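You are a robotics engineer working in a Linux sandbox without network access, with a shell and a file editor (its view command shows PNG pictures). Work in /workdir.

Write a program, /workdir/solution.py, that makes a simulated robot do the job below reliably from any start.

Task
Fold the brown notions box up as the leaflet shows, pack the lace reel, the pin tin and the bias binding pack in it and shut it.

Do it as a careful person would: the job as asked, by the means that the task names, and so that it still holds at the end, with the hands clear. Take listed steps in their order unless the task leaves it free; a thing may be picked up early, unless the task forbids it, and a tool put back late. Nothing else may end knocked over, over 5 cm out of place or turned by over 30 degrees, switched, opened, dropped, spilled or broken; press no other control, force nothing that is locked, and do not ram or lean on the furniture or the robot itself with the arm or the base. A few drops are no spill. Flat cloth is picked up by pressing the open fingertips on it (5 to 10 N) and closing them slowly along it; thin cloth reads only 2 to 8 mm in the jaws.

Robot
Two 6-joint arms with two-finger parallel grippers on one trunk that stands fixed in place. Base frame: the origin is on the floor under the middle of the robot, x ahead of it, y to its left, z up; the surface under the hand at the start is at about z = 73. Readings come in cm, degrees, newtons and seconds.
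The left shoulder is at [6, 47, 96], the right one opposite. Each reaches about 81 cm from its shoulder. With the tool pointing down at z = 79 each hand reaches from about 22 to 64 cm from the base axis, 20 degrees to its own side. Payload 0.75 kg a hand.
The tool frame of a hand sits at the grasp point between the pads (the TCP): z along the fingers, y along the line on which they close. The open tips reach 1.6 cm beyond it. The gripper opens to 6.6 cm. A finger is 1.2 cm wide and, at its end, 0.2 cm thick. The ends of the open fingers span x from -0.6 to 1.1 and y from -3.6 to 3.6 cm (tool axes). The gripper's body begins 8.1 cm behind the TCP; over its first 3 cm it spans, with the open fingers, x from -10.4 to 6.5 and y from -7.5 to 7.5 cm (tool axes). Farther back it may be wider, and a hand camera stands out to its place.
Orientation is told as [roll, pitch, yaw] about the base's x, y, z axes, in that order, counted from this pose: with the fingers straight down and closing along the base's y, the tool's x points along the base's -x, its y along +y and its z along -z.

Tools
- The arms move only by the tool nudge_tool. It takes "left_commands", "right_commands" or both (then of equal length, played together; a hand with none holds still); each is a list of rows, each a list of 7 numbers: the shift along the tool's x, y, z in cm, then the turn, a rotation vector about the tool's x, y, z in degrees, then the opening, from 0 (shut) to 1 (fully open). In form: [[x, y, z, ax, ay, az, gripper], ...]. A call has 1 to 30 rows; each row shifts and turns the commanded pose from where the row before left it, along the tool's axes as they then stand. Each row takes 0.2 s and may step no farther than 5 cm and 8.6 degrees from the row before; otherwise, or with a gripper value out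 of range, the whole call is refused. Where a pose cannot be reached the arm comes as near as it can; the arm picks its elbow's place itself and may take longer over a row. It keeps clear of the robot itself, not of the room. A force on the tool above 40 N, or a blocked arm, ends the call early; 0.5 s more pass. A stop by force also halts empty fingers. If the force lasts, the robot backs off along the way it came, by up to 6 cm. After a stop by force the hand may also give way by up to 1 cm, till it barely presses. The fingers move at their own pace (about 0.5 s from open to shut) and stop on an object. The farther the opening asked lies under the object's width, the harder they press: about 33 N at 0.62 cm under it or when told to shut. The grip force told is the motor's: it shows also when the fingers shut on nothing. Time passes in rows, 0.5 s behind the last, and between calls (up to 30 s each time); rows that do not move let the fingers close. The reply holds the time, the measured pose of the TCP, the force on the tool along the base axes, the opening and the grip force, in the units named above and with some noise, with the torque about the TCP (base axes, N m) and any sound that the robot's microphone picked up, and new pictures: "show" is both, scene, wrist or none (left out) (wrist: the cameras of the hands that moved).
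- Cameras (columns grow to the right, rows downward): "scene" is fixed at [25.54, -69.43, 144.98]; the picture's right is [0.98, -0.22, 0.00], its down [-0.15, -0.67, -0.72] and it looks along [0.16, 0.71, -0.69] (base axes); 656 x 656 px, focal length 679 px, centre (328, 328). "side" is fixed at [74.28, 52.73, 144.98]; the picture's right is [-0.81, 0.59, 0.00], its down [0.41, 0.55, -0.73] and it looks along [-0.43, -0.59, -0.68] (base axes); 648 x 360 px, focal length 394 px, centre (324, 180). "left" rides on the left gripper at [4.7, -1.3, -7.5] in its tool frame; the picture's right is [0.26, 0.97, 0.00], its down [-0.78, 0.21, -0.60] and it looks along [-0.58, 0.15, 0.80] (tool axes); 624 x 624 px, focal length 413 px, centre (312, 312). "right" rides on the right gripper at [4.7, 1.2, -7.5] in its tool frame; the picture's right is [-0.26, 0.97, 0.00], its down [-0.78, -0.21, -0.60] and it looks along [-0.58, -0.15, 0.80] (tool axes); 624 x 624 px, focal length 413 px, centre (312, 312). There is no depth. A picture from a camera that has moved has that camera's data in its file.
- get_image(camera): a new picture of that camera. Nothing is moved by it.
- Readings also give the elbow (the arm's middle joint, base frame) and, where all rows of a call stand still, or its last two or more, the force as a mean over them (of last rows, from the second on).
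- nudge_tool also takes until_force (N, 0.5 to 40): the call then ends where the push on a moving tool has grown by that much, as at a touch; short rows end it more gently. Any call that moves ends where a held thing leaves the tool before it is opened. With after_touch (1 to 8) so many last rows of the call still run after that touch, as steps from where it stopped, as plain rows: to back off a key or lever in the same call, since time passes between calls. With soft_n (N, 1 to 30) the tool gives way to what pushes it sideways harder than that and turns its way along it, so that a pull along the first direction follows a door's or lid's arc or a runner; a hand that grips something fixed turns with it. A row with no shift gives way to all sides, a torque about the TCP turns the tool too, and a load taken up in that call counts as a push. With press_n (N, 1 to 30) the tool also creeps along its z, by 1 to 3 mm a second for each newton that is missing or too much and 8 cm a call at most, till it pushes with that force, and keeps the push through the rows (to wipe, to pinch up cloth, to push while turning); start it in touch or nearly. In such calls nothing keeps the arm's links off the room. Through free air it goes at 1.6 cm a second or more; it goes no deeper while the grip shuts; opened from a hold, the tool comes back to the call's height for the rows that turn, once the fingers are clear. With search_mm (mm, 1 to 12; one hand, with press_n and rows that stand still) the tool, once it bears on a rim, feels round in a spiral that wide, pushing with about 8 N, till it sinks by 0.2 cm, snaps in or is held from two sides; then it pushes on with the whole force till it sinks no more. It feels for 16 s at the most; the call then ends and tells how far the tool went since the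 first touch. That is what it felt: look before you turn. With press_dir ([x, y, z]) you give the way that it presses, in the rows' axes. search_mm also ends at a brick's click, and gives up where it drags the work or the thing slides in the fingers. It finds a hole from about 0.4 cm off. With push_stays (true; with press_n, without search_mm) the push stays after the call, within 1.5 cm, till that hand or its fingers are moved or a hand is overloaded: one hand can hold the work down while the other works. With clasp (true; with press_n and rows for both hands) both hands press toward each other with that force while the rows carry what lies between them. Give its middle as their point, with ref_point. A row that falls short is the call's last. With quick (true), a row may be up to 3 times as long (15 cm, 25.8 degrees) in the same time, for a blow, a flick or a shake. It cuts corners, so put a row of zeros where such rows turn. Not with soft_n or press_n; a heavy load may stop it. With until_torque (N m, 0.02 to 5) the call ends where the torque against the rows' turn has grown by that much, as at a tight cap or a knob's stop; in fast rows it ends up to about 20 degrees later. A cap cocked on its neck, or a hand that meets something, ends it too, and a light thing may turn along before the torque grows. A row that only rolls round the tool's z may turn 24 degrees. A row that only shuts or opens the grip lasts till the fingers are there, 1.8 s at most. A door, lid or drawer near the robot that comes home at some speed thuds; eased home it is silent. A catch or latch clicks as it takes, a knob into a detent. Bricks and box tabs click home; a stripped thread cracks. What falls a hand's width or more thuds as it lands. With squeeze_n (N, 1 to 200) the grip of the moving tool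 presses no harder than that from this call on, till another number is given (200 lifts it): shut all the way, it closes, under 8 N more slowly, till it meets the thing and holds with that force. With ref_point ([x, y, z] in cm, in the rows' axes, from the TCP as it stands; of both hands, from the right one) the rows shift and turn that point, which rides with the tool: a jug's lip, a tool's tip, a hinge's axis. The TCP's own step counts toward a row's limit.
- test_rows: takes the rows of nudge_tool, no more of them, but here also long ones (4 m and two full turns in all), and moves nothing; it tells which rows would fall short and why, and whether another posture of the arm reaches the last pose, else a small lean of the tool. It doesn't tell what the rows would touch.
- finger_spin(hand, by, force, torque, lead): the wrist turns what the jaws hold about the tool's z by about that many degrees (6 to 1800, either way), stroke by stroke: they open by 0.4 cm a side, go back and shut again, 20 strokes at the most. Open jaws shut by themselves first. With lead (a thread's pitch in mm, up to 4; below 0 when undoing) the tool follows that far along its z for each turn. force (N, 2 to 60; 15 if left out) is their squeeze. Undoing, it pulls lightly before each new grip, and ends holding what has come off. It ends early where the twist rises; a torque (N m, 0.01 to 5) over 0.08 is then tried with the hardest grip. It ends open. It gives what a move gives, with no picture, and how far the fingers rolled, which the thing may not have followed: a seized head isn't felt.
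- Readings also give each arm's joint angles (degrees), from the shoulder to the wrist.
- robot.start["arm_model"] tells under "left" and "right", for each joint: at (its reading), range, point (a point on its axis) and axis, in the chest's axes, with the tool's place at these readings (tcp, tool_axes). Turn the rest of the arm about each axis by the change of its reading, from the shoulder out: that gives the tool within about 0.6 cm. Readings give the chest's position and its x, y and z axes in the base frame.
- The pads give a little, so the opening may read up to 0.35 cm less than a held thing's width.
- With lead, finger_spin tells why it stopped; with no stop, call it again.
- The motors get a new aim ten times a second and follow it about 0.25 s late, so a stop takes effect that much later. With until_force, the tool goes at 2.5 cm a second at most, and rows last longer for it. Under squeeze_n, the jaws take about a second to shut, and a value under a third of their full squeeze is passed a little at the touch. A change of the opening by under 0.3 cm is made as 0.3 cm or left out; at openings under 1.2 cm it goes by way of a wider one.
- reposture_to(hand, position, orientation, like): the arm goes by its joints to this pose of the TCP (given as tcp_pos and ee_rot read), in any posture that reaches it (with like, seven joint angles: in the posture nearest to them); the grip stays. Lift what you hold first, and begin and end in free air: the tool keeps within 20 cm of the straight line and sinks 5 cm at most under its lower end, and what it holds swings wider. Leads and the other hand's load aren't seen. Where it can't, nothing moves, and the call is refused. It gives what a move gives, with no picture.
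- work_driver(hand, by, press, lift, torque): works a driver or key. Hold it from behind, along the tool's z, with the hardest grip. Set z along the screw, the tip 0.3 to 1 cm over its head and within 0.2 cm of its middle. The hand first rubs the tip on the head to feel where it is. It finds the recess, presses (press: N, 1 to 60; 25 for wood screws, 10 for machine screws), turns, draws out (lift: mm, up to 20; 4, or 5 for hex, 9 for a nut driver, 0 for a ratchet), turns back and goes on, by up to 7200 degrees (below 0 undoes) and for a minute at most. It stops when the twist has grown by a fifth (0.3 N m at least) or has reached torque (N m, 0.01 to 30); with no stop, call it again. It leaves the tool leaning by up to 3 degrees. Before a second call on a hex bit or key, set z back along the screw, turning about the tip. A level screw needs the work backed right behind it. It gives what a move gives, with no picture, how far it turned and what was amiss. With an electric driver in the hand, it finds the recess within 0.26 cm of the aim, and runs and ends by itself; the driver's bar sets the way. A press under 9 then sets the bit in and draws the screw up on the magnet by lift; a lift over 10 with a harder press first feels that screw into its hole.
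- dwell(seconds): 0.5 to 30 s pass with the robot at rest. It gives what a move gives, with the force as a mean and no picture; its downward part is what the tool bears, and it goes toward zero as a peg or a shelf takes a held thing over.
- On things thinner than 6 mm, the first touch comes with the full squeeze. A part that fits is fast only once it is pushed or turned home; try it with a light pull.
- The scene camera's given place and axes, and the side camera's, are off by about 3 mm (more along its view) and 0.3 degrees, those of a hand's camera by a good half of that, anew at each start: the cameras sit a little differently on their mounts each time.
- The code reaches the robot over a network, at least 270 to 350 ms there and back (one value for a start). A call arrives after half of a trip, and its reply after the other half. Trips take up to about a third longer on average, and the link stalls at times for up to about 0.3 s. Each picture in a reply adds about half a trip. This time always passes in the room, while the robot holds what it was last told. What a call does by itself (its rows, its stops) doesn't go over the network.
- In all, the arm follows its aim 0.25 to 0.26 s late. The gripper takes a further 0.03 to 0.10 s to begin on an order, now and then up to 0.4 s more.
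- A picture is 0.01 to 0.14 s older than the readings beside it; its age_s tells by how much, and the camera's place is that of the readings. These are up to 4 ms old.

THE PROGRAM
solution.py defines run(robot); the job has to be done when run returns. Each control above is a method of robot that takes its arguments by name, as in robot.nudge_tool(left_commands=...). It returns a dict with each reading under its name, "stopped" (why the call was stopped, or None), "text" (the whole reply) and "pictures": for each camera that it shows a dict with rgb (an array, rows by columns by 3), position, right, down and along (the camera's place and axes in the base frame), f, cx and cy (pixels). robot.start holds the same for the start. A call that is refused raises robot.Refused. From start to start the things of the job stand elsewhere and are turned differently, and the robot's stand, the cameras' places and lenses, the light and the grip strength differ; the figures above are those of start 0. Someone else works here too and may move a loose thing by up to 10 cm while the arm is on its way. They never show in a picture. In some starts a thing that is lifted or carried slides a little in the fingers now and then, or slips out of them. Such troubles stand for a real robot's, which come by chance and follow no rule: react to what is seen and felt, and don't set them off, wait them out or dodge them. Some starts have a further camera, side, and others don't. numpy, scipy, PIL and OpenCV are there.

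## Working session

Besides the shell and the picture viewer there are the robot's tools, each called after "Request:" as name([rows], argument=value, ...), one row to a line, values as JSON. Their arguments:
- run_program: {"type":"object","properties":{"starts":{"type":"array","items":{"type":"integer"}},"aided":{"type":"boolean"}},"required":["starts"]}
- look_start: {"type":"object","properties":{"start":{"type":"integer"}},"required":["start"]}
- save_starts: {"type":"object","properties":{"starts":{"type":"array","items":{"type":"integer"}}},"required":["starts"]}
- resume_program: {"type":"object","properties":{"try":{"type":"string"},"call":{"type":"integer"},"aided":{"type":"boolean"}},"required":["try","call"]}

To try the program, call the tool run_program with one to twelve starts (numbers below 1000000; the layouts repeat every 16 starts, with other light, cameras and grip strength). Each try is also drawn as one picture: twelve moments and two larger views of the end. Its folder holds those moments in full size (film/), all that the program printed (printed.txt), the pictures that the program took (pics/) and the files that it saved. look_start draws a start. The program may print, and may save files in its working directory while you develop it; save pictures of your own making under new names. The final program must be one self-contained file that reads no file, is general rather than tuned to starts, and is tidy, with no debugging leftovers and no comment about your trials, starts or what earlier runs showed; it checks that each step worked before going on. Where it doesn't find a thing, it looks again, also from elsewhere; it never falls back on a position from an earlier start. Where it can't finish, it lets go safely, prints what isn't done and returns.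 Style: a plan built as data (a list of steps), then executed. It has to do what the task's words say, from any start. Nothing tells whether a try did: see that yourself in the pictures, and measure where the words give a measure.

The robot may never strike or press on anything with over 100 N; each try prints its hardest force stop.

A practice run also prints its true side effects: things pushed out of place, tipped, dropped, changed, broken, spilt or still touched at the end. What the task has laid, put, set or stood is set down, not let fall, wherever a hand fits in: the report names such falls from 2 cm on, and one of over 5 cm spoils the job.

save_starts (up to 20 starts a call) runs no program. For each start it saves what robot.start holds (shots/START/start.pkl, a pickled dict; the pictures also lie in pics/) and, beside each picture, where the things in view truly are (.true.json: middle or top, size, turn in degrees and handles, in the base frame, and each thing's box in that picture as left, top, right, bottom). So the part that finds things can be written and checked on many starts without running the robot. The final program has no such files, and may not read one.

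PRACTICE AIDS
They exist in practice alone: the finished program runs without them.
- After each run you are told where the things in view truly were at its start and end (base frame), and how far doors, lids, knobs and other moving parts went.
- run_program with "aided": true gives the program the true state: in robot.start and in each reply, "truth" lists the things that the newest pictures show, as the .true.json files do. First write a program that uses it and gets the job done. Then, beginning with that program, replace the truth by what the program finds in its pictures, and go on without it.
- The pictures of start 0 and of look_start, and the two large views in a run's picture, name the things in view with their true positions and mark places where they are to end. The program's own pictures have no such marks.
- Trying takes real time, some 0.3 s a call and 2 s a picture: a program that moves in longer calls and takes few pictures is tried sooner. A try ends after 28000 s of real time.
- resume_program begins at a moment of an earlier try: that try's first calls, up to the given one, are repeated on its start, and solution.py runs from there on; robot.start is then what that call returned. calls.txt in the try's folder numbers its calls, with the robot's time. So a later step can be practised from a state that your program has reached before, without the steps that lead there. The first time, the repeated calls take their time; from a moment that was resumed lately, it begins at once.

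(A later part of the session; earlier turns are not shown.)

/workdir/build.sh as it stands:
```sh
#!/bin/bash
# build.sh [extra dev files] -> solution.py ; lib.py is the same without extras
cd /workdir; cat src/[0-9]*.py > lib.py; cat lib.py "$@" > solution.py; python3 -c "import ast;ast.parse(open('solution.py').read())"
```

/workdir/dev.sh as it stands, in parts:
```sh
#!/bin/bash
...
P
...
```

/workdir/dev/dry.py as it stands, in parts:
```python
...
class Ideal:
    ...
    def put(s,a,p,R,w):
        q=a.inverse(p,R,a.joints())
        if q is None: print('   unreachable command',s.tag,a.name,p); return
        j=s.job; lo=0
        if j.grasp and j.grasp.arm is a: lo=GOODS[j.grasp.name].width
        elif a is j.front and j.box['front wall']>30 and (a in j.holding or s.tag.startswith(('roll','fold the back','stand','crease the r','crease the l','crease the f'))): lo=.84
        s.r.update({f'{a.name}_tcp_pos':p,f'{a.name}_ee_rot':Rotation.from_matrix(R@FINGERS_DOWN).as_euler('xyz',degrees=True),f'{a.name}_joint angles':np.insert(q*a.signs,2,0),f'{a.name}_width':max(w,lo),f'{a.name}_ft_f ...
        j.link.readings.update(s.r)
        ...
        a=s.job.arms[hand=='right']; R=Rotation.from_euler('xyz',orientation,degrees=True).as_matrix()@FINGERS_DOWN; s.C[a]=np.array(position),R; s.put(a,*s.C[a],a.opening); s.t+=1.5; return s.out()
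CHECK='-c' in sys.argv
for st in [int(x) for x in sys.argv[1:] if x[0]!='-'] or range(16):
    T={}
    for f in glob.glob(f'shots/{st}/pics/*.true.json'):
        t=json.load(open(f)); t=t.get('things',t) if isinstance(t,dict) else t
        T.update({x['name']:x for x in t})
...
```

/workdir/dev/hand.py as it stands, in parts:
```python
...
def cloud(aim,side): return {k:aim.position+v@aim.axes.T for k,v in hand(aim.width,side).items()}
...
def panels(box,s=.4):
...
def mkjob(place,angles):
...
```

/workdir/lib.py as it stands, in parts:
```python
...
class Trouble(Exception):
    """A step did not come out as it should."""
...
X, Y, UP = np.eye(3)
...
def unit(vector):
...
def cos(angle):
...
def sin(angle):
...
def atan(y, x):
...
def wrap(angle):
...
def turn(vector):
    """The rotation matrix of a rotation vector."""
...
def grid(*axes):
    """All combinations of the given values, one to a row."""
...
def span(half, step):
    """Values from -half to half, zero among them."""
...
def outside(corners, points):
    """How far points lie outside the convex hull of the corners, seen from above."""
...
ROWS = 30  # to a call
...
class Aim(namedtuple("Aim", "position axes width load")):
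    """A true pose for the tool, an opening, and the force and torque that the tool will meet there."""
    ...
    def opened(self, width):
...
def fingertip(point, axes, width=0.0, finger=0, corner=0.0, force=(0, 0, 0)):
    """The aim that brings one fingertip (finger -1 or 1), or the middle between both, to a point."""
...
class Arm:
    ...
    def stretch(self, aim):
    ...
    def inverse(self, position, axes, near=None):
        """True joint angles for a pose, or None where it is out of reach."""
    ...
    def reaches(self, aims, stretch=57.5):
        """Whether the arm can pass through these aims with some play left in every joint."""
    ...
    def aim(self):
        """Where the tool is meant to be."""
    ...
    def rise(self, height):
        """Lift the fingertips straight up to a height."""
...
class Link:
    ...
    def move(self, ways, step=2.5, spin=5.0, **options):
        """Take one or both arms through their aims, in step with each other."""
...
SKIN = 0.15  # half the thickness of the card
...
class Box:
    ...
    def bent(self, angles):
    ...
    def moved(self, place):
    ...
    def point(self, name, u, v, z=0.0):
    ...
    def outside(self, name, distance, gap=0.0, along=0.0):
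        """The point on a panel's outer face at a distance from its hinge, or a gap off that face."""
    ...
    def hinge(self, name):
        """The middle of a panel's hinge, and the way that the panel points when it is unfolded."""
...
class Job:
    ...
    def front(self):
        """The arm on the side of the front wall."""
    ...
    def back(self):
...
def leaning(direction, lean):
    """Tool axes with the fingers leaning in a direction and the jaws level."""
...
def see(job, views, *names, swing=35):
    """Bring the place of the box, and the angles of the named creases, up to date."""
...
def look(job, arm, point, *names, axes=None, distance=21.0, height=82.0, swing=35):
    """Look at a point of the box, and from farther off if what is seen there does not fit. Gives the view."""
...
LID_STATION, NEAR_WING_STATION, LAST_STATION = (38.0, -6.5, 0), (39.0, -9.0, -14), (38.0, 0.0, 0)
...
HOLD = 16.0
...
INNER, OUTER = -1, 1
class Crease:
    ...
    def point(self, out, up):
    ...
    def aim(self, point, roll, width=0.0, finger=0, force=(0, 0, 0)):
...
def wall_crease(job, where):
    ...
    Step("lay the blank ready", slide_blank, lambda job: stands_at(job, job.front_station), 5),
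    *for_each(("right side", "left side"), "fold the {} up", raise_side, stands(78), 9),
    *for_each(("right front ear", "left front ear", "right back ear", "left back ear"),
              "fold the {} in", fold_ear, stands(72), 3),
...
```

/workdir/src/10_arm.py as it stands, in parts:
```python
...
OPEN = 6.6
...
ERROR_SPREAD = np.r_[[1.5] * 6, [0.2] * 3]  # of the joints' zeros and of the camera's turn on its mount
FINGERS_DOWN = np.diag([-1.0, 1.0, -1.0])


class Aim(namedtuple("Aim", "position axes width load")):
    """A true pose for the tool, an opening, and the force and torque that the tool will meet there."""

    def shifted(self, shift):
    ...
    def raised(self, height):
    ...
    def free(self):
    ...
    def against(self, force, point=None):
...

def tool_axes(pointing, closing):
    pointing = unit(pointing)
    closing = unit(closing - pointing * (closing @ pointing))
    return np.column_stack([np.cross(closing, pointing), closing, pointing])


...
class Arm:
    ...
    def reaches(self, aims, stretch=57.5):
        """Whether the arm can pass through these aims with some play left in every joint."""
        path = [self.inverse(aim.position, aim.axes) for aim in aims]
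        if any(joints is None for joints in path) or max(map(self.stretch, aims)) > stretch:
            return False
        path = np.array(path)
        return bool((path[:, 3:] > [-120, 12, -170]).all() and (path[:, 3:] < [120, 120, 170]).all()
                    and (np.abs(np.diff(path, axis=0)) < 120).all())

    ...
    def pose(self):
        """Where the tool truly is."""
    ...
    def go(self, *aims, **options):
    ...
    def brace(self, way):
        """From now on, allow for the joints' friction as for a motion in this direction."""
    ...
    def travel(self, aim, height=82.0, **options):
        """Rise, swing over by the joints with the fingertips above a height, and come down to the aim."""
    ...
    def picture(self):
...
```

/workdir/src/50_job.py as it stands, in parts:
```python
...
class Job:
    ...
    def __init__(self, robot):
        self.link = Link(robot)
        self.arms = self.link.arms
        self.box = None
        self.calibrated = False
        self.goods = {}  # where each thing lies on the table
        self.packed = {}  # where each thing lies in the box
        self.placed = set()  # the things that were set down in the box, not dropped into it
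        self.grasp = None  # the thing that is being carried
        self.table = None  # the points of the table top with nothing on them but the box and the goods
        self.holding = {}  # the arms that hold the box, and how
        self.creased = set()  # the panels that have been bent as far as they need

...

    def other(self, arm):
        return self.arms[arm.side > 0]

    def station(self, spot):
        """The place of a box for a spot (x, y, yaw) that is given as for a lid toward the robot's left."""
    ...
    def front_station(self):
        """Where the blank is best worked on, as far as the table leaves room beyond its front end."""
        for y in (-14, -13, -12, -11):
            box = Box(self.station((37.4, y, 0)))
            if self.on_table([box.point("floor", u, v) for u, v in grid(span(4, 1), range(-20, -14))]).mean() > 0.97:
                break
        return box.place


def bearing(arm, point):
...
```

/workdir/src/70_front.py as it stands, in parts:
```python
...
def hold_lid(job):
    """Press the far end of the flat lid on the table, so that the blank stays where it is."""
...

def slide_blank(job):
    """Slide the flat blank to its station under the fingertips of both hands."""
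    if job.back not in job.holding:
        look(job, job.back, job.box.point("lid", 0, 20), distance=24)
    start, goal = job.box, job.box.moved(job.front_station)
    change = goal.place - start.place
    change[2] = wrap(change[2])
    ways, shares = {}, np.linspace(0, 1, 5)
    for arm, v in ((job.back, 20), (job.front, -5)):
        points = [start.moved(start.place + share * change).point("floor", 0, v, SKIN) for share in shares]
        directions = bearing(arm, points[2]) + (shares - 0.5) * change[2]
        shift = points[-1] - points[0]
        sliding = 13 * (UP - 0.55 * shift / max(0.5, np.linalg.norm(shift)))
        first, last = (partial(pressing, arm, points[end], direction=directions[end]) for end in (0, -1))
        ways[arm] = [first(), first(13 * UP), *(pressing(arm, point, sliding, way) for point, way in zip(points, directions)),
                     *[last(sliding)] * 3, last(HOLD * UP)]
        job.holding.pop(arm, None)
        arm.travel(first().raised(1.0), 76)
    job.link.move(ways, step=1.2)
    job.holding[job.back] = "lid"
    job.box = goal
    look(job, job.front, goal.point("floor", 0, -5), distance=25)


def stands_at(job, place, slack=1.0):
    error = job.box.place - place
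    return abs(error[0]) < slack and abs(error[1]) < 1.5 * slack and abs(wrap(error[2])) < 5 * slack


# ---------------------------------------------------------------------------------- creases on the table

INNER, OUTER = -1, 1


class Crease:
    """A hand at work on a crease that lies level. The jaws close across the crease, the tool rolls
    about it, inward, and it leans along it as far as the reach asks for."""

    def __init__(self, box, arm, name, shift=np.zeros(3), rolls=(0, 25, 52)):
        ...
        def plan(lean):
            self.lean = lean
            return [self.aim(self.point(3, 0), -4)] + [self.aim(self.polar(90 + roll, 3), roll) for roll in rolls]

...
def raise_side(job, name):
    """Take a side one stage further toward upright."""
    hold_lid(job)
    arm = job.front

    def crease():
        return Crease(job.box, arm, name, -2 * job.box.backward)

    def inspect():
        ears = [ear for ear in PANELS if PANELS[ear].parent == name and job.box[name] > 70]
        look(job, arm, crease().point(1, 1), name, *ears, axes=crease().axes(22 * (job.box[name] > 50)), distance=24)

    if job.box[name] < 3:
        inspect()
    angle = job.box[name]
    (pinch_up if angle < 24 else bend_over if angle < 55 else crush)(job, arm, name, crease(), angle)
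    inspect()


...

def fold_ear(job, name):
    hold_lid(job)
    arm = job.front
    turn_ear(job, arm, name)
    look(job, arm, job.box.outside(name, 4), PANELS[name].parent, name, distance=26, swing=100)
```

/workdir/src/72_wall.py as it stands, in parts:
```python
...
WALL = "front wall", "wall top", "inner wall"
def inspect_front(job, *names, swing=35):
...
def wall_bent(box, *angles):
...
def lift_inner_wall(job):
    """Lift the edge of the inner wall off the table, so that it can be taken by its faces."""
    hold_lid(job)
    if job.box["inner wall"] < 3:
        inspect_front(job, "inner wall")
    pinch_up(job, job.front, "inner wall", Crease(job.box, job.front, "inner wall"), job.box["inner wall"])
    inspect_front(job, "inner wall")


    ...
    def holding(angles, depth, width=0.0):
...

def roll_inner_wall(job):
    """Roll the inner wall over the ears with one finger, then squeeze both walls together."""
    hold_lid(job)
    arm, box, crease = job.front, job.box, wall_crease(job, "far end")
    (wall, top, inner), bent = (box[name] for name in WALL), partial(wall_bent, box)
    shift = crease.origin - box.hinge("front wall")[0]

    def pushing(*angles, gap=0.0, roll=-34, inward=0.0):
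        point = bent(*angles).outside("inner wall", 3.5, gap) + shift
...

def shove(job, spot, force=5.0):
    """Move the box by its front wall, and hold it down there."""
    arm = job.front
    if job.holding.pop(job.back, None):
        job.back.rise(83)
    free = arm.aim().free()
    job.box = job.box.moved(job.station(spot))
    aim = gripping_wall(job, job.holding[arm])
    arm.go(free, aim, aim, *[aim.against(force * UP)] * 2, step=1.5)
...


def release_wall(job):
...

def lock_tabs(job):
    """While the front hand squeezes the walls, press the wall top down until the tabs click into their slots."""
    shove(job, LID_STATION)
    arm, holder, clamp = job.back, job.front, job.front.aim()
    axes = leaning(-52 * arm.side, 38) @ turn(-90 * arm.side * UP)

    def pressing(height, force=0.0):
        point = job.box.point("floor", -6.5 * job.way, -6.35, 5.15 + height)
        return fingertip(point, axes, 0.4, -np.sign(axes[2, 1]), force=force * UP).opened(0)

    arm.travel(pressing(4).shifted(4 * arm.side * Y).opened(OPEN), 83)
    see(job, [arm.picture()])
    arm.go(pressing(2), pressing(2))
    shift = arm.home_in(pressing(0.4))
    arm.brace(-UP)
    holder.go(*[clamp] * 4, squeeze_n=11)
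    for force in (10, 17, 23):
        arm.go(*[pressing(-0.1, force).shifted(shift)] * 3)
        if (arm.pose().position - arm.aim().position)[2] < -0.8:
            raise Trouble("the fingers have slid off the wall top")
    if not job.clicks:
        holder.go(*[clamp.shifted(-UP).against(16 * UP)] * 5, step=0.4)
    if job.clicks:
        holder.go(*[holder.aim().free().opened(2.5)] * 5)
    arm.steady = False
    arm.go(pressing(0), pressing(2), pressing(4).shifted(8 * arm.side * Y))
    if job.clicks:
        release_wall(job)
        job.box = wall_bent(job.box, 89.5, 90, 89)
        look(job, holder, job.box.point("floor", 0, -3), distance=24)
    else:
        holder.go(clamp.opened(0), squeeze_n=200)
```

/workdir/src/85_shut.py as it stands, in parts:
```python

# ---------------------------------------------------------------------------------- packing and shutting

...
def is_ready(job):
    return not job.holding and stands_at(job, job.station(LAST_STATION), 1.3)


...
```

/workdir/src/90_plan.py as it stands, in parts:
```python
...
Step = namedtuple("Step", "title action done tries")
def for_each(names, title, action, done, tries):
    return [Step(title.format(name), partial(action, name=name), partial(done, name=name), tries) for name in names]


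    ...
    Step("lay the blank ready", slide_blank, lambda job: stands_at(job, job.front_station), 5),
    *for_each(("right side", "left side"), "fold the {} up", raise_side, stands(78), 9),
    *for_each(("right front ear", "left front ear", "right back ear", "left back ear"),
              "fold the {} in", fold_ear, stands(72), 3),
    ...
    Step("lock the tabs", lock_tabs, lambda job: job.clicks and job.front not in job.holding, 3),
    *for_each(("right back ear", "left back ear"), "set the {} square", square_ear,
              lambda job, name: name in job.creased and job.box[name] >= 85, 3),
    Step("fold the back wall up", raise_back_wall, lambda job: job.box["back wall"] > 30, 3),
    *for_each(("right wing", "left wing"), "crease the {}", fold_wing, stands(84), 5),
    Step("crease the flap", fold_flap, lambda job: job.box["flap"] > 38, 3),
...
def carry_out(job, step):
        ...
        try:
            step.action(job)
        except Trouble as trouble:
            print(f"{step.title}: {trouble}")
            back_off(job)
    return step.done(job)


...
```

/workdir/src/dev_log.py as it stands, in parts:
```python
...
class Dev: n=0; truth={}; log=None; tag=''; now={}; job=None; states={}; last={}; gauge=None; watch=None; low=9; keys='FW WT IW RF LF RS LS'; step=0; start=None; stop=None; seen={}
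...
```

```bash
cd /workdir; cat > tmp/t.py <<'P'
from dev.hand import *
import lib
def edge_axes(direction,roll,slope):
    # lowest long edge of the shut fingers level
    e=np.array([.33*np.sign(cos(roll))*(abs(roll)!=90),-.43*np.sign(sin(roll))*(roll!=0),-1])
    lean=min(np.arange(50,80,.5),key=lambda l:abs(np.degrees(np.arcsin(unit(leaning(direction,l)@turn(UP*roll)@e)[2]))-slope))
    return leaning(direction,lean)@turn(UP*roll),e,lean
res=[]
for y in (-14,):
 j=mkjob((37.8,y,0),FRONT); B={k:cKDTree(v) for k,v in panels(j.box).items()}
 for fl in (0,-10):
  c=wall_crease(j,'far end'); c.lean=fl; R=c.aim(c.point(.2,1.7),0,1,OUTER).opened(.85); TR=cKDTree(np.vstack(list(cloud(R,-1).values())))
  for direction,roll,u0,d in itertools.product((-100,-90,-80,-70,-60,-50,-40),(0,20,40,60,90,-20,-40,-60,-90),(-6,-4.5,-3,-1.5),(1.3,2.5)):
    ax,e,lean=edge_axes(direction,roll,2); off=np.array([e[0]/.33*.6,e[1]/.43*.2,0])+d*e
    p=j.box.point('floor',u0,-6.3,5.0); a=fingertip(p-ax@off,ax)
    if not j.back.reaches([a],56.5): continue
    C=cloud(a,1); P=np.vstack(list(C.values())); g=TR.query(P)[0].min()
    if g<1.3: continue
    Q=np.vstack([v for k,v in C.items() if k!='finger']); bg=min(min(t.query(Q)[0].min() for t in B.values())-.15,Q[:,2].min()-73.3)
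    fg=min(B[k].query(C['finger'])[0].min() for k in('left side','left back ear'))-.15
    body=np.hypot(np.maximum(P[:,0]-15,0),np.maximum(P[:,2]-83,0)).min()-2.2
    res.append((round(min(g-.5,bg,body,fg+.7),1),fl,direction,roll,lean,u0,d,np.array([g,bg,fg,body,j.back.stretch(a)]),j.back.inverse(*a[:2])))
for fl in (0,-10):
  for r in sorted([r for r in res if r[1]==fl],key=lambda r:-r[0])[:9]: print(*r)
P
python3 -m tmp.t
```

```text
1.1 0 -80 -40 60.0 -6 1.3 [ 2.4  1.1  1.7  6.5 56. ] [-65.6  63.3  56.2 -84.2  12.5  51.4]
1.1 0 -60 -20 63.5 -6 1.3 [ 4.2  1.1  0.7  2.7 55.4] [ -72.3   63.1   59.1  114.7   12.1 -140.8]
0.9 0 -50 20 63.5 -6 1.3 [ 4.4  0.9  0.2  1.  56.1] [-74.6  64.8  55.5  93.8  21.9 -85.6]
0.7 0 -80 40 60.0 -6 1.3 [ 1.8  0.7  1.1  5.1 55.9] [-65.8  63.2  56.4 -84.7  12.3 131.8]
0.7 0 -80 -20 63.5 -6 1.3 [ 2.2  0.7  1.1  4.6 55.4] [ -65.9   63.    59.2 -111.4   13.5   98.3]
0.6 0 -80 20 63.5 -6 1.3 [ 1.6  0.6  0.5  5.4 55.5] [ -65.2   63.4   58.3 -108.4   14.   135.7]
0.5 0 -50 -20 63.5 -6 1.3 [ 4.7  0.5  0.4  1.6 56.4] [ -75.3   65.5   54.    91.4   22.5 -123.4]
0.3 0 -50 -90 64.5 -6 1.3 [ 4.7  0.5  0.2  0.3 56. ] [-75.1  65.3  55.9  98.3  22.8 159.6]
0.0 0 -90 90 64.5 -6 1.3 [ 2.3  0.   0.4  2.9 56.3] [ -62.4   65.9   54.6  -94.8   24.8 -162. ]
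1.1 -10 -80 -40 60.0 -6 1.3 [ 3.9  1.1  1.7  6.5 56. ] [-65.6  63.3  56.2 -84.2  12.5  51.4]
1.1 -10 -60 -20 63.5 -6 1.3 [ 6.1  1.1  0.7  2.7 55.4] [ -72.3   63.1   59.1  114.7   12.1 -140.8]
0.9 -10 -50 20 63.5 -6 1.3 [ 6.3  0.9  0.2  1.  56.1] [-74.6  64.8  55.5  93.8  21.9 -85.6]
0.8 -10 -80 20 63.5 -4.5 1.3 [ 1.8  0.8  1.9  6.9 56.2] [ -63.8   64.9   55.2 -100.2   14.7  127.9]
0.7 -10 -80 40 60.0 -6 1.3 [ 3.1  0.7  1.1  5.1 55.9] [-65.8  63.2  56.4 -84.7  12.3 131.8]
0.7 -10 -80 -20 63.5 -6 1.3 [ 3.9  0.7  1.1  4.6 55.4] [ -65.9   63.    59.2 -111.4   13.5   98.3]
0.6 -10 -80 20 63.5 -6 1.3 [ 3.2  0.6  0.5  5.4 55.5] [ -65.2   63.4   58.3 -108.4   14.   135.7]
0.5 -10 -80 90 64.5 -3 1.3 [ 2.3  0.5  2.   3.7 56.5] [ -62.6   66.4   53.6 -102.1   16.  -159.8]
0.5 -10 -80 -90 64.5 -3 1.3 [ 1.7  0.5  2.   9.6 56.5] [ -62.6   66.4   53.6 -102.1   16.    20.2]
```

```bash
cd /workdir; sed -i 's/for y in (-14,):/for y in (-6.5,):/; s/(-100,-90,-80,-70,-60,-50,-40),(0,20,40,60,90,-20,-40,-60,-90),(-6,-4.5,-3,-1.5),(1.3,2.5)/(-100,-95,-90,-85,-80,-75,-70),(0,20,35,50,-20,-35,-50,-65),(-6.5,-5.7,-5,-4),(1.1,)/; s/edge_axes(direction,roll,2)/edge_axes(direction,roll,4)/; s/j.back.reaches(\[a\],56.5)/j.back.inverse(*a[:2]) is not None/; s/if not j.back.inverse(\*a\[:2\]) is not None/if j.back.inverse(*a[:2]) is None/' tmp/t.py; python3 -m tmp.t
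```

```text
1.8 0 -70 -20 61.5 -5.7 1.1 [ 3.3  1.8  1.2  3.9 48.3] [ -65.5   50.6   85.4 -166.9   17.8  149.6]
1.6 0 -80 -35 58.5 -5.7 1.1 [ 2.1  1.8  1.8  6.3 49.4] [ -61.8   51.    81.9 -122.3   18.4   98.4]
1.6 0 -75 -20 61.5 -6.5 1.1 [ 3.3  1.9  0.9  3.6 48.2] [ -64.5   50.3   85.9 -151.5   19.5  137.9]
1.6 0 -75 -35 58.5 -5 1.1 [ 2.4  1.6  2.1  6.6 49.4] [ -62.7   50.9   82.1 -135.7   15.   108.2]
1.6 0 -70 -20 61.5 -6.5 1.1 [ 4.   1.6  0.9  3.1 48. ] [ -66.4   50.1   86.4 -169.7   18.2  151.9]
1.5 0 -80 -35 58.5 -6.5 1.1 [ 2.5  1.5  1.3  5.6 49.1] [ -62.6   50.4   83.1 -125.5   18.2  101.2]
1.5 0 -70 -35 58.5 -4 1.1 [ 2.2  1.5  2.5  7.1 49.6] [ -63.4   51.2   81.4 -152.5   12.3  121.5]
1.4 0 -80 35 58.5 -6.5 1.1 [ 2.   1.4  0.7  4.5 49.1] [ -62.6   50.4   83.1 -125.6   18.2  171.2]
1.3 0 -80 -20 61.5 -6.5 1.1 [ 2.5  1.3  0.9  4.2 48.5] [ -62.8   50.8   84.8 -135.6   21.9  126.2]
2.0 -10 -85 -35 58.5 -6.5 1.1 [ 3.8  2.   1.3  5.9 49.6] [ -61.    51.2   81.4 -112.4   22.    92.1]
1.8 -10 -80 -35 58.5 -5.7 1.1 [ 3.8  1.8  1.8  6.3 49.4] [ -61.8   51.    81.9 -122.3   18.4   98.4]
1.8 -10 -70 -20 61.5 -5.7 1.1 [ 5.   1.8  1.2  3.9 48.3] [ -65.5   50.6   85.4 -166.9   17.8  149.6]
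1.6 -10 -75 -20 61.5 -6.5 1.1 [ 5.   1.9  0.9  3.6 48.2] [ -64.5   50.3   85.9 -151.5   19.5  137.9]
1.6 -10 -75 -35 58.5 -5 1.1 [ 4.1  1.6  2.1  6.6 49.4] [ -62.7   50.9   82.1 -135.7   15.   108.2]
1.6 -10 -70 -20 61.5 -6.5 1.1 [ 5.8  1.6  0.9  3.1 48. ] [ -66.4   50.1   86.4 -169.7   18.2  151.9]
1.5 -10 -90 -35 58.5 -6.5 1.1 [ 3.2  1.5  1.3  6.3 50.2] [ -59.5   52.2   79.2 -102.2   26.3   85.7]
1.5 -10 -80 -35 58.5 -6.5 1.1 [ 4.5  1.5  1.3  5.6 49.1] [ -62.6   50.4   83.1 -125.5   18.2  101.2]
1.5 -10 -70 -35 58.5 -4 1.1 [ 3.9  1.5  2.5  7.1 49.6] [ -63.4   51.2   81.4 -152.5   12.3  121.5]
```

```bash
cd /workdir; cp -r src src_108; python3 - <<'P'
import re
s=open('src/72_wall.py').read()
a=s.index('def roll_inner_wall'); b=s.index('def shove')
new='''def lying_on(job, point, depth, width=0.0, force=0.0, lean=70, swing=0, roll=0):
    """The back hand lying low toward the front wall, with the underside of its fingers on a point."""
    axes = leaning(job.box.place[2] - 90 + swing * job.way, lean) @ turn(roll * job.way * UP)
    underside = [0.6 + 0.33 * depth, np.clip(-20 * axes[2, 1], -1, 1) * (0.2 + 0.43 * depth), -depth]
    return fingertip(point - axes @ underside, axes).opened(width).against(force * UP, point)


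def hold_sides(job):
    """Lay the open fingers on both back ears and draw them in and down. That stands both sides upright,
    which takes the front ears out of the inner wall's way, and it holds the box."""
    arm = job.back

    def bearing_down(share, force):
        return lying_on(job, job.box.point("floor", 0, 7.2, 4.95 - 0.8 * share), 4, OPEN - 1.8 * share, force)

    job.holding.pop(arm, None)
    arm.travel(bearing_down(0, 0).raised(1.5), 83)
    arm.go(bearing_down(0, 0), *(bearing_down(share, 3 + 7 * share) for share in np.linspace(0, 1, 5)),
           *[bearing_down(1, HOLD)] * 3, step=0.8, squeeze_n=200)
    job.holding[arm] = "ears"
    job.box = job.box.bent({"left side": 88, "right side": 88})


def roll_inner_wall(job):
    """Roll the inner wall over the ears with one finger, then squeeze both walls together."""
    hold_sides(job)
    inspect_front(job, *WALL, "left side", "right side", swing=15)
    arm, box, crease = job.front, job.box, wall_crease(job, "far end")
    (wall, top, inner), bent = (box[name] for name in WALL), partial(wall_bent, box)
    shift = crease.origin - box.hinge("front wall")[0]

    def pushing(*angles, gap=0.0, roll=-34, inward=0.0):
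        point = bent(*angles).outside("inner wall", 3.5, gap) + shift
        return fingertip(point, crease.axes(roll), OPEN, INNER * crease.sense, 0, inward * crease.outward).opened(OPEN)

    def clamping(wall, top, inner, distance, gap, inward, down, squeeze):
        ahead = bent(wall, top, inner).outside("inner wall", distance) + shift
        behind = bent(wall, top, inner).outside("front wall", min(3.5, (ahead - crease.origin)[2]), gap) + shift
        chord = ahead - behind
        axes, width = crease.axes(-atan(chord[2], -chord @ crease.outward)), np.linalg.norm(chord)
        aim = fingertip(behind, axes, width, OUTER * crease.sense, 0, inward * crease.outward + down * UP)
        return aim.opened(max(0, width - 0.12 - squeeze / 53))

    def through(*stages):
        """Each stage: three angles, the inner finger's place, the outer one's gap, push inward and down, squeeze."""
        arm.go(*(clamping(*stage) for pair in zip(stages, stages[1:]) for stage in np.linspace(*pair, 3, endpoint=False)),
               clamping(*stages[-1]), step=0.6, spin=4)

    arm.travel(pushing(wall, top, inner, gap=1.5).raised(3), 84)
    arm.go(pushing(wall, top, inner, gap=1.5), pushing(max(wall, 48), top + 2, inner + 4, roll=-42, inward=1), step=1)
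    upright, passed = (87, top + 4, inner + 10, 3.6, 0, 2.5, 1, 0), (88, 60, 66, 4.0, 0, 2, 3, 0)
    through((60, top + 4, inner + 10, 3.5, 1.6, 2, 0, 0), (62, top + 4, inner + 10, 3.5, 0, 2.5, 0, 0),
            (76, top + 2, inner + 8, 3.5, 0, 3.5, 1, 0), upright)
    for _ in range(4):
        through(upright, (88, 54, max(46, inner + 12), 3.8, 0, 2, 3, 0), passed, passed)
        if (arm.pose().position - arm.aim().position)[2] < 0.5:
            break
        through(passed, upright)
    else:
        raise Trouble("the inner wall does not pass the ears")
    arm.brace(-UP)
    through(passed, (90, 66, 72, 3.9, 0, 3, 1, 0), (90, 68, 86, 3.7, 0, 3, 0, 2))
    shutting = partial(gripping_wall, job, "far end")
    arm.go(*(shutting(width).against(3 * crease.outward).opened(width - 0.7) for width in (2.3, 1.9, 1.5, 1.2)),
           *[shutting()] * 6, squeeze_n=200)
    arm.steady = False
    if arm.width > 1.2:
        raise Trouble("the inner wall does not close")
    job.box = bent(90, 70, 110).bent({f"{side} {part}": 89 for side in ("left", "right") for part in ("side", "front ear")})
    job.holding[arm] = "far end"


'''
s=s[:a]+new+s[b:]
a=s.index('def lock_tabs')
s=s[:a]+'''def lock_tabs(job):
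    """While the front hand squeezes the walls, press the wall top down until the tabs click into their slots."""
    shove(job, LID_STATION)
    arm, holder, clamp = job.back, job.front, job.front.aim()

    def pressing(height, force=0.0):
        point = job.box.point("floor", -6 * job.way, -6.3, 5.15 + height)
        return lying_on(job, point, 1.4, 0, force, 58.5, 7, -35)

    arm.travel(pressing(5).shifted(3 * job.box.backward).opened(OPEN), 84)
    see(job, [arm.picture()])
    arm.go(pressing(4), pressing(4), pressing(1), pressing(0.3), step=1.5)
    arm.brace(-UP)
    holder.go(*[clamp] * 4, squeeze_n=11)
    for force in (10, 17, 23):
        arm.go(*[pressing(-0.1, force)] * 3)
    if not job.clicks:
        holder.go(*[clamp.shifted(-UP).against(16 * UP)] * 5, step=0.4)
    if job.clicks:
        holder.go(*[holder.aim().free().opened(2.5)] * 5)
    arm.steady = False
    arm.go(pressing(0), pressing(4.5), pressing(4.5), pressing(6).shifted(8 * job.box.backward))
    if job.clicks:
        release_wall(job)
        job.box = wall_bent(job.box, 89.5, 90, 89)
        look(job, holder, job.box.point("floor", 0, -3), distance=24)
    else:
        holder.go(clamp.opened(0), squeeze_n=200)
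'''
open('src/72_wall.py','w').write(s)

s=open('src/10_arm.py').read()
s=s.replace('''FINGERS_DOWN = np.diag([-1.0, 1.0, -1.0])
''','''FINGERS_DOWN = np.diag([-1.0, 1.0, -1.0])
HAND_CORNERS = np.vstack([grid((-3, 3), (-7.7, 7.7), (-7.7, -10.2)), grid((6.6,), (-2.6, 2.6), (-7.4, -9.7)),
                          grid((-11.7,), (-2.3, 2.3), (-9.7, -14.2))])
BODY = 15.0, 83.0  # how far forward and up the robot's platform goes
''')
s=s.replace('''def tool_axes(pointing''','''def clears_body(aim):
    corners = aim.position + HAND_CORNERS @ aim.axes.T
    return np.linalg.norm(np.maximum(corners[:, ::2] - BODY, 0), axis=1).min() > 2.8


def tool_axes(pointing''')
s=s.replace('''        if any(joints is None for joints in path) or max(map(self.stretch, aims)) > stretch:
''','''        if any(joints is None for joints in path) or max(map(self.stretch, aims)) > stretch \\
                or not all(map(clears_body, aims)):
''')
open('src/10_arm.py','w').write(s)
P
./build.sh; python3 -m dev.dry 0 6 -c
```

```text
0 lace [40. 34.] clear 3.4; pin  [ 43. -37.] clear 2.7; bias [50. 35.] clear 3.1; fold the left side up: the work is out of the right hand's reach
fold the left side up: the work is out of the right hand's reach
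fold the left side up: the work is out of the right hand's reach
fold the left side up: the work is out of the right hand's reach
fold the left side up: the work is out of the right hand's reach
fold the left side up: the work is out of the right hand's reach
fold the left side up: the work is out of the right hand's reach
fold the left side up: the work is out of the right hand's reach
fold the left side up: the work is out of the right hand's reach
Not done: fold the left side up; fold the right front ear in; fold the left front ear in; fold the right back ear in; fold the left back ear in; lift the inner wall; fold the front wall up; crease the wall top; roll the inner wall over; lock the tabs; set the right back ear square; set the left back ear square; fold the back wall up; crease the right wing; crease the left wing; crease the flap; stand the box ready for packing; pack the lace reel; pack the pin tin; pack the bias binding pack; shut the lid
   t=288 
6 bias [61. 30.] clear 9.1; fold the right side up: the work is out of the left hand's reach
fold the right side up: the work is out of the left hand's reach
fold the right side up: the work is out of the left hand's reach
fold the right side up: the work is out of the left hand's reach
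fold the right side up: the work is out of the left hand's reach
fold the right side up: the work is out of the left hand's reach
fold the right side up: the work is out of the left hand's reach
fold the right side up: the work is out of the left hand's reach
fold the right side up: the work is out of the left hand's reach
Not done: fold the right side up; fold the left side up; fold the right front ear in; fold the left front ear in; fold the right back ear in; fold the left back ear in; lift the inner wall; fold the front wall up; crease the wall top; roll the inner wall over; lock the tabs; set the right back ear square; set the left back ear square; fold the back wall up; crease the right wing; crease the left wing; crease the flap; stand the box ready for packing; pack the lace reel; pack the pin tin; pack the bias binding pack; shut the lid
   t=161 
```

```bash
cd /workdir; python3 - <<'P'
def sub(f,*pairs):
    s=open('src/'+f).read()
    for a,b in zip(pairs[::2],pairs[1::2]):
        assert a in s,(f,a); s=s.replace(a,b)
    open('src/'+f,'w').write(s)
open('dev/ed.py','w').write('''def sub(f,*pairs):
    s=open('src/'+f).read()
    for a,b in zip(pairs[::2],pairs[1::2]):
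        assert a in s,(f,a); s=s.replace(a,b)
    open('src/'+f,'w').write(s)
def cut(f,a,b,new):
    s=open('src/'+f).read(); i=s.index(a); j=s.index(b,i+1) if b else len(s); open('src/'+f,'w').write(s[:i]+new+s[j:])
''')
from dev.ed import cut
sub('70_front.py','[self.aim(self.point(3, 0), -4)]','[self.aim(self.point(2, 0), -4)]')
sub('50_job.py','self.station((37.4, y, 0))','self.station((38.3, y, 0))',
'''    def other(self, arm):''','''    def named(self, name):
        """The name of a panel that is given as near or far, seen from the robot."""
        near, far = ("left", "right")[::self.way]
        return name.replace("near", near).replace("far", far)

    def other(self, arm):''')
cut('70_front.py','def slide_blank','def stands_at','''def slide_blank(job):
    """Slide the blank to its station under the fingertips of both hands."""
    if job.back not in job.holding:
        look(job, job.back, job.box.point("lid", 0, 20), distance=24)
    start, goal = job.box, job.box.moved(job.front_station)
    change = goal.place - start.place
    change[2] = wrap(change[2])
    ways, shares = {}, np.linspace(0, 1, 5)
    for arm, v in ((job.back, 20), (job.front, -5 if start["left side"] + start["right side"] < 10 else -1.5)):
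        u = min(span(6, 1), key=lambda u: abs(u) + 3 * max(0, 34 - start.point("floor", u, v)[0]))
        points = [start.moved(start.place + share * change).point("floor", u, v, SKIN) for share in shares]
        directions = bearing(arm, points[2]) + (shares - 0.5) * change[2]
        shift = points[-1] - points[0]
        sliding = 13 * (UP - 0.55 * shift / max(0.5, np.linalg.norm(shift)))
        first, last = (partial(pressing, arm, points[end], direction=directions[end]) for end in (0, -1))
        ways[arm] = [first(), first(13 * UP), *(pressing(arm, point, sliding, way) for point, way in zip(points, directions)),
                     *[last(sliding)] * 3, last(HOLD * UP)]
        job.holding.pop(arm, None)
        arm.travel(first().raised(1.0), 81)
    job.link.move(ways, step=1.2)
    job.holding[job.back] = "lid"
    job.box = goal
    look(job, job.front, goal.point("floor", 0, -5), distance=25)


''')
cut('70_front.py','def stands_at','# ------','''def stands_at(job, place, slack=1.0):
    error = job.box.place - place
    return abs(error[0]) < 0.6 * slack and abs(error[1]) < 1.2 * slack and abs(wrap(error[2])) < 4 * slack


def hold_blank(job, slack=2.5):
    """Hold the blank, after bringing it back to its station if it has strayed."""
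    for _ in range(3):
        if not stands_at(job, job.front_station, slack):
            slide_blank(job)
    hold_lid(job)


''')
sub('70_front.py','''    """Take a side one stage further toward upright."""
    hold_lid(job)
''','''    """Take a side one stage further toward upright."""
    close_to_body = job.box[name] < 24 and job.box.hinge(name)[0][0] < 29.05
    hold_blank(job, 1 if close_to_body else 2.5)
''','''def fold_ear(job, name):
    hold_lid(job)''','''def fold_ear(job, name):
    hold_blank(job)''')
sub('72_wall.py','''by its faces."""
    hold_lid(job)''','''by its faces."""
    hold_blank(job)''')
sub('85_shut.py','job.station(LAST_STATION), 1.3)','job.station(LAST_STATION), 2)')
sub('90_plan.py','''    return [Step(title.format(name), partial(action, name=name), partial(done, name=name), tries) for name in names]
''','''    def bound(function, name):
        return lambda job: function(job, job.named(name))

    return [Step(title.format(name), bound(action, name), bound(done, name), tries) for name in names]
''','("right side", "left side")','("near side", "far side")',
'("right front ear", "left front ear", "right back ear", "left back ear")','("near front ear", "far front ear", "near back ear", "far back ear")',
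'("right back ear", "left back ear")','("far back ear", "near back ear")','("right wing", "left wing")','("far wing", "near wing")')
s=open('dev/dry.py').read()
s=s.replace("CHECK='-c' in sys.argv","""CHECK='-c' in sys.argv
OFF=[np.array(eval(x[2:]),float) for x in sys.argv if x.startswith('-o')]
if OFF:
    def hb(job,slack=0): job.box=job.box.moved(job.front_station+OFF[0]*[1,job.way,job.way]); lib.hold_lid(job)
    lib.hold_blank=hb""").replace("'crease the r','crease the l','crease the f'","'crease the n','crease the f'")
s=s.replace("        j=s.job; lo=0\n","        j=s.job; lo=0\n        if not clears_body(Aim(p+.35*X,R,0,0)) and s.tag+'B' not in s.worst: s.worst[s.tag+'B']=p.round(1)\n")
open('dev/dry.py','w').write(s)
P
./build.sh; python3 -m dev.dry 0 6 -c | cut -c1-700 | uniq; for o in 1.5,0,0 1.5,2,5 1.5,-2,-5 1.5,2,-5 -0.6,2,-5 -0.6,-2,5; do echo $o; python3 -m dev.dry 0 6 -o$o | cut -c1-150 | uniq | grep -v "^Not"; done
```

```text
0 lace [40. 34.] clear 3.4; pin  [ 43. -37.] clear 2.5; bias [50. 35.] clear 3.1; The box is folded, packed and shut.
   t=897 {'fold the near back ear in': (1.6, 'd405', 'd405'), 'lock the tabs': (0.1, 'finger', 'plate'), 'set the near back ear square': (2.1, 'd405', 'd405'), 'shut the lid': (0.4, 'plate', 'plate')}
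6 lace [57. 22.] clear 2.8; bias [63. 51.] clear 24.4; The box is folded, packed and shut.
   t=884 {'fold the near back ear in': (1.9, 'd405', 'd405'), 'lock the tabs': (0.1, 'plate', 'finger'), 'set the near back ear square': (2.1, 'd405', 'd405'), 'shut the lid': (0.4, 'plate', 'plate')}
1.5,0,0
0 lace [40. 34.] clear 3.4; pin  [ 43. -37.] clear 2.5; bias [50. 35.] clear 3.1; The box is folded, packed and shut.
   t=899 
6 lace [57. 22.] clear 2.8; bias [63. 51.] clear 24.4; The box is folded, packed and shut.
   t=889 
1.5,2,5
0 lace [40. 34.] clear 3.4; pin  [ 43. -37.] clear 2.5; bias [50. 35.] clear 3.1; fold the far side up: the work is out of the right hand's reach
fold the far side up: the work is out of the right hand's reach
   t=284 
6 lace [57. 22.] clear 2.8; bias [63. 51.] clear 24.4; fold the far side up: the work is out of the left hand's reach
fold the far side up: the work is out of the left hand's reach
   t=264 
1.5,-2,-5
0 lace [40. 34.] clear 3.4; pin  [ 43. -37.] clear 2.5; bias [50. 35.] clear 3.1; The box is folded, packed and shut.
   t=897 
6 lace [57. 22.] clear 2.8; bias [63. 51.] clear 24.4; The box is folded, packed and shut.
   t=884 
1.5,2,-5
0 lace [40. 34.] clear 3.4; pin  [ 43. -37.] clear 2.5; bias [50. 35.] clear 3.1; The box is folded, packed and shut.
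   t=906 
6 lace [57. 22.] clear 2.8; bias [63. 51.] clear 24.4; fold the far back ear in: the work is out of the left hand's reach
fold the far back ear in: the work is out of the left hand's reach
   t=387 
-0.6,2,-5
0 lace [40. 34.] clear 3.4; pin  [ 43. -37.] clear 2.5; bias [50. 35.] clear 3.1; The box is folded, packed and shut.
   t=904 
6 lace [57. 22.] clear 2.8; bias [63. 51.] clear 24.4; The box is folded, packed and shut.
   t=894 
-0.6,-2,5
0 lace [40. 34.] clear 3.4; pin  [ 43. -37.] clear 2.5; bias [50. 35.] clear 3.1; The box is folded, packed and shut.
   t=897 
6 lace [57. 22.] clear 2.8; bias [63. 51.] clear 24.4; The box is folded, packed and shut.
   t=878 
```

```bash
cd /workdir; python3 - <<'P'
from dev.ed import *
sub('70_front.py','< 10 else -1.5))','< 10 else 1))','''        if not stands_at(job, job.front_station, slack):''','''        if not stands_at(job, job.front_station, 1 if job.troubled else slack):''')
sub('50_job.py','''        self.calibrated = False
''','''        self.calibrated = False
        self.troubled = False  # whether the last attempt at a step was broken off
''')
sub('90_plan.py','''            step.action(job)
        except Trouble as trouble:
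''','''            step.action(job)
            job.troubled = False
        except Trouble as trouble:
            job.troubled = True
''')
sub('72_wall.py','''        job.back.rise(83)
''','''        job.back.rise(82)
        job.back.go(job.back.aim().shifted(9 * job.box.backward + 2 * UP))
''','''pressing(5).shifted(3 * job.box.backward).opened(OPEN), 84)''','''pressing(5).shifted(6 * job.box.backward).opened(OPEN), 84)''',
'''arm.go(pressing(4), pressing(4), pressing(1), pressing(0.3), step=1.5)''','''arm.go(*[arm.aim().opened(0)] * 2, pressing(4), pressing(4), pressing(1), pressing(0.3), step=1.5)''')
P
./build.sh; python3 -m dev.dry 0 6 -c | cut -c1-700 | uniq
cat > tmp/x.py <<'P'
Dev.watch='roll'; ROWS=6; Dev.low=8; Dev.keys='FW WT IW RF LF RS LS RB LB'
P
./dev.sh 108_6 242 "lock" tmp/x.py
```

```text
0 lace [40. 34.] clear 3.4; pin  [ 43. -37.] clear 2.5; bias [50. 35.] clear 3.1; The box is folded, packed and shut.
   t=900 {'fold the near back ear in': (1.6, 'd405', 'd405'), 'lock the tabs': (0.5, 'finger', 'plate'), 'set the near back ear square': (2.1, 'd405', 'd405'), 'shut the lid': (0.4, 'plate', 'plate')}
6 lace [57. 22.] clear 2.8; bias [63. 51.] clear 24.4; The box is folded, packed and shut.
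   t=886 {'fold the near back ear in': (1.9, 'd405', 'd405'), 'lock the tabs': (0.9, 'plate', 'd405'), 'set the near back ear square': (2.1, 'd405', 'd405'), 'shut the lid': (0.4, 'plate', 'plate')}
runs/108_start6 roll the inner wall over
```

```bash
cd /workdir; python3 - <<'P'
from dev.ed import *
sub('72_wall.py','shifted(9 * job.box.backward + 2 * UP))','shifted(10 * job.box.backward - 7 * X + 2 * UP))')
P
./build.sh; python3 -m dev.dry 0 6 -c | cut -c1-700 | uniq; ./dev.sh 108_6 242 "set the" tmp/x.py; sed -i "s/^Dev.watch='roll'/Dev.watch=('roll','lock')/" solution.py
```

```text
0 lace [40. 34.] clear 3.4; pin  [ 43. -37.] clear 2.5; bias [50. 35.] clear 3.1; The box is folded, packed and shut.
   t=901 {'fold the near back ear in': (1.6, 'd405', 'd405'), 'lock the tabs': (0.9, 'd405', 'plate'), 'set the near back ear square': (2.1, 'd405', 'd405'), 'shut the lid': (0.4, 'plate', 'plate')}
6 lace [57. 22.] clear 2.8; bias [63. 51.] clear 24.4; The box is folded, packed and shut.
   t=887 {'fold the near back ear in': (1.9, 'd405', 'd405'), 'lock the tabs': (0.9, 'plate', 'd405'), 'set the near back ear square': (2.1, 'd405', 'd405'), 'shut the lid': (0.4, 'plate', 'plate')}
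runs/108_start6 roll the inner wall over
```

Request:
resume_program(try="108_start6", call=242, aided=true)

```text
start 6: the program ran to its end; ended at 603 s after 77 calls; force stops 0; side effects: none; picture: runs/111_start6/film.png
truly, at the start (base frame, cm): brown notions box middle [43.5, -15.4, 73.1], turned 163.0 degrees; lace reel middle [55.2, 22.4, 73.9], turned -66.0 degrees; brown notions box inside top [43.5, -15.5, 73.3], turned 163.0 degrees; pin tin middle [37.2, -50.7, 73.9], turned 96.0 degrees; bias binding pack middle [44.5, 16.5, 73.8], turned 170.0 degrees; brown notions box left lid wing middle [47.9, -35.9, 73.1], turned to 0.0 degrees (shut 90.0, open 0.0); brown notions box lid middle [38.4, -32.7, 73.1], turned to -0.0 degrees (shut 90.0, open 0.0); brown notions box left back ear middle [51.5, -27.4, 73.1], turned to 0.0 degrees (shut 90.0, open 0.0); brown notions box back wall middle [40.9, -24.3, 73.1], turned to -0.0 degrees (shut 90.0, open 0.0); brown notions box lid flap middle [36.0, -40.7, 73.1], turned to 0.0 degrees (shut 90.0, open 0.0); brown notions box left side middle [54.1, -18.5, 73.1], turned to 0.0 degrees (shut 90.0, open 0.0); brown notions box right lid wing middle [28.7, -30.2, 73.1], turned to 0.0 degrees (shut 90.0, open 0.0); brown notions box right front ear middle [35.6, -3.1, 73.1], turned to -0.0 degrees (shut 90.0, open 0.0); brown notions box right back ear middle [30.3, -21.1, 73.1], turned to 0.0 degrees (shut 90.0, open 0.0); brown notions box inner wall middle [47.7, -1.2, 73.1], turned to -0.0 degrees (shut 90.0, open 0.0); brown notions box wall top middle [47.0, -3.8, 73.1], turned to -0.0 degrees (shut 90.0, open 0.0)
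truly, at the end (base frame, cm): brown notions box middle [38.6, 7.0, 73.2], turned -180.0 degrees; lace reel middle [55.2, 22.4, 73.9], turned -66.0 degrees; brown notions box inside top [38.6, 6.8, 73.3], turned -180.0 degrees; pin tin middle [37.2, -50.7, 73.9], turned 96.0 degrees; bias binding pack middle [61.1, 30.8, 73.8], turned 162.0 degrees; brown notions box wall top middle [38.6, 13.6, 78.0], turned to 83.0 degrees (shut 90.0, open 0.0); brown notions box right side middle [29.9, 6.9, 75.6], turned to 88.8 degrees (shut 90.0, open 0.0); brown notions box right back ear middle [32.6, 0.1, 75.6], turned to 82.9 degrees (shut 90.0, open 0.0); brown notions box right front ear middle [32.8, 13.5, 75.6], turned to 89.6 degrees (shut 90.0, open 0.0); brown notions box inner wall middle [38.6, 13.2, 75.7], turned to 96.1 degrees (shut 90.0, open 0.0); brown notions box front wall middle [38.6, 13.9, 75.6], turned to 89.4 degrees (shut 90.0, open 0.0); brown notions box left front ear middle [44.4, 13.6, 75.6], turned to 89.6 degrees (shut 90.0, open 0.0); brown notions box back wall middle [38.6, -2.4, 73.2], turned to -0.0 degrees (shut 90.0, open 0.0); brown notions box left back ear middle [44.6, 0.1, 75.6], turned to 82.7 degrees (shut 90.0, open 0.0); brown notions box left side middle [47.3, 7.0, 75.6], turned to 88.9 degrees (shut 90.0, open 0.0); brown notions box right lid wing middle [28.6, -11.5, 73.2], turned to 0.2 degrees (shut 90.0, open 0.0)
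truly, parts that move: brown notions box left lid wing turns from 90 (shut) to 0 (open) degrees: 0 at the start, 0 to 0.1 on the way, 0.1 at the end; brown notions box lid turns from 90 (shut) to 0 (open) degrees: -0 at the start, -0.1 to 0.5 on the way, 0 at the end; brown notions box left back ear turns from 90 (shut) to 0 (open) degrees: 0 at the start, -13.4 to 155.6 on the way, 82.7 at the end; brown notions box back wall turns from 90 (shut) to 0 (open) degrees: -0 at the start, -2.3 to 0.1 on the way, -0 at the end; brown notions box lid flap turns from 90 (shut) to 0 (open) degrees: 0 at the start, 0 to 1.5 on the way, 1.4 at the end; brown notions box left side turns from 90 (shut) to 0 (open) degrees: 0 at the start, 0 to 143.9 on the way, 88.9 at the end; brown notions box right lid wing turns from 90 (shut) to 0 (open) degrees: 0 at the start, 0 to 0.2 on the way, 0.2 at the end; brown notions box right front ear turns from 90 (shut) to 0 (open) degrees: -0 at the start, -16.2 to 151.7 on the way, 89.6 at the end
1][-5.2 -6.9  3.1] F=[-6.  6.  6.] g=1
  277 FW=90.6 WT=65.6 IW=78.1 RF=92.9 LF=92.9 RS=87.2 LS=87.1 RB=85.3 LB=85.1 37.5 11.5 73.1  l [-5.5 -4.   2.5][-5.5 -6.8  2.5] F=[ 0.  2. 11.] g=4
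  279 FW=88.2 WT=62.8 IW=91.8 RF=89.4 LF=89.4 RS=87.1 LS=87.1 RB=86.5 LB=87.5 37.6 11.4 73.1  l [-5.4 -4.3  2. ][-5.5 -6.7  2. ] F=[ 4. -3.  1.] g=2
  281 FW=88.1 WT=62.8 IW=91.7 RF=89.5 LF=89.5 RS=88.4 LS=88.7 RB=85.4 LB=86.5 37.6 11.4 73.1  r [-2.3  2.7  4.4][2.2 2.7 4.5] F=[-3. -4. 14.] g=0
  283 FW=90.1 WT=67.2 IW=112.7 RF=89.7 LF=89.7 RS=88.9 LS=89.3 RB=87.0 LB=89.8 37.7 11.1 73.1  l [-5.7 -5.4  2. ][-5.7 -6.3  2. ] F=[ 11. -11.  -2.] g=10
  285 FW=90.1 WT=67.2 IW=112.7 RF=89.7 LF=89.7 RS=88.9 LS=89.2 RB=86.9 LB=89.6 37.7 11.2 73.1  l [-5.7 -5.4  2. ][-5.7 -6.3  2. ] F=[ 9. -9. -2.] g=10
242:roll the inner wall over #285 t=560 [ 37.4  11.2 182.5] [-0.3  0.   1.5] LS=89/89 RS=89/89 LF=89/90 RF=89/90 LB=82/90! RB=82/87! FW=90/90 WT=70/67 IW=110/113
  290 FW=90.2 WT=66.4 IW=113.4 RF=89.7 LF=89.7 RS=88.7 LS=89.0 RB=82.9 LB=82.7 38.8 6.8 73.6  l [-5.9 -6.   2.6][-5.9 -6.8  2.5] F=[-10.   8.   2.] g=10
  292 FW=90.2 WT=66.4 IW=113.5 RF=89.7 LF=89.7 RS=88.7 LS=89.0 RB=82.9 LB=82.7 38.6 6.9 73.2  l [-5.6 -6.1  2. ][-5.6 -7.   2. ] F=[-7.  7.  3.] g=10
  298 FW=90.2 WT=66.4 IW=113.5 RF=89.7 LF=89.7 RS=88.7 LS=89.0 RB=82.9 LB=82.7 38.6 6.9 73.2  r [ 6.1 -8.2  5.7] F=[-3. -8.  5.] g=21
  300 FW=90.2 WT=66.4 IW=113.5 RF=89.7 LF=89.7 RS=88.7 LS=89.0 RB=82.9 LB=82.7 38.6 6.9 73.2  l [-5.1 -5.8  2. ][-5.1 -6.7  2. ] F=[-4.  4.  3.] g=10
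  302 FW=90.1 WT=67.0 IW=112.9 RF=89.7 LF=89.7 RS=88.7 LS=89.0 RB=82.9 LB=82.7 38.6 6.9 73.2  r [ 6.  -8.3  5.6] F=[-4. -7. 19.] g=21
  304 FW=90.0 WT=68.6 IW=111.4 RF=89.6 LF=89.6 RS=88.7 LS=89.0 RB=82.9 LB=82.7 38.6 6.9 73.3  r [ 6.  -8.4  5.6] F=[ -7. -11.  26.] g=21
   #305 heard: click, click
  306 FW=89.6 WT=80.3 IW=100.1 RF=89.6 LF=89.6 RS=88.8 LS=89.0 RB=82.9 LB=82.7 38.6 7.0 73.2  r [ 6.  -8.3  5.5] F=[ -7. -11.  32.] g=21
  308 FW=89.4 WT=82.7 IW=96.4 RF=89.6 LF=89.6 RS=88.8 LS=89.0 RB=82.9 LB=82.7 38.6 7.0 73.2  l [-5.2 -5.   2. ][-5.2 -7.5  2. ] F=[ 1.  0. -2.] g=0
  310 FW=89.4 WT=83.0 IW=96.1 RF=89.6 LF=89.6 RS=88.8 LS=88.9 RB=82.9 LB=82.7 38.6 7.0 73.2  r [ 5.9 -8.2  7.6] F=[ 5. 10. -9.] g=21
  313 FW=89.4 WT=83.0 IW=96.1 RF=89.6 LF=89.6 RS=88.8 LS=88.9 RB=82.9 LB=82.7 38.6 7.0 73.2  l [-5.3 -4.7  6.6][-5.3 -7.7  6.6] F=[-1.  2. -6.] g=0
285:lock the tabs #319 t=602 [ 38.5   6.6 179.5] [-0.1 -0.4 -0.5] WT=90/83! IW=89/96!
stop at 319
```

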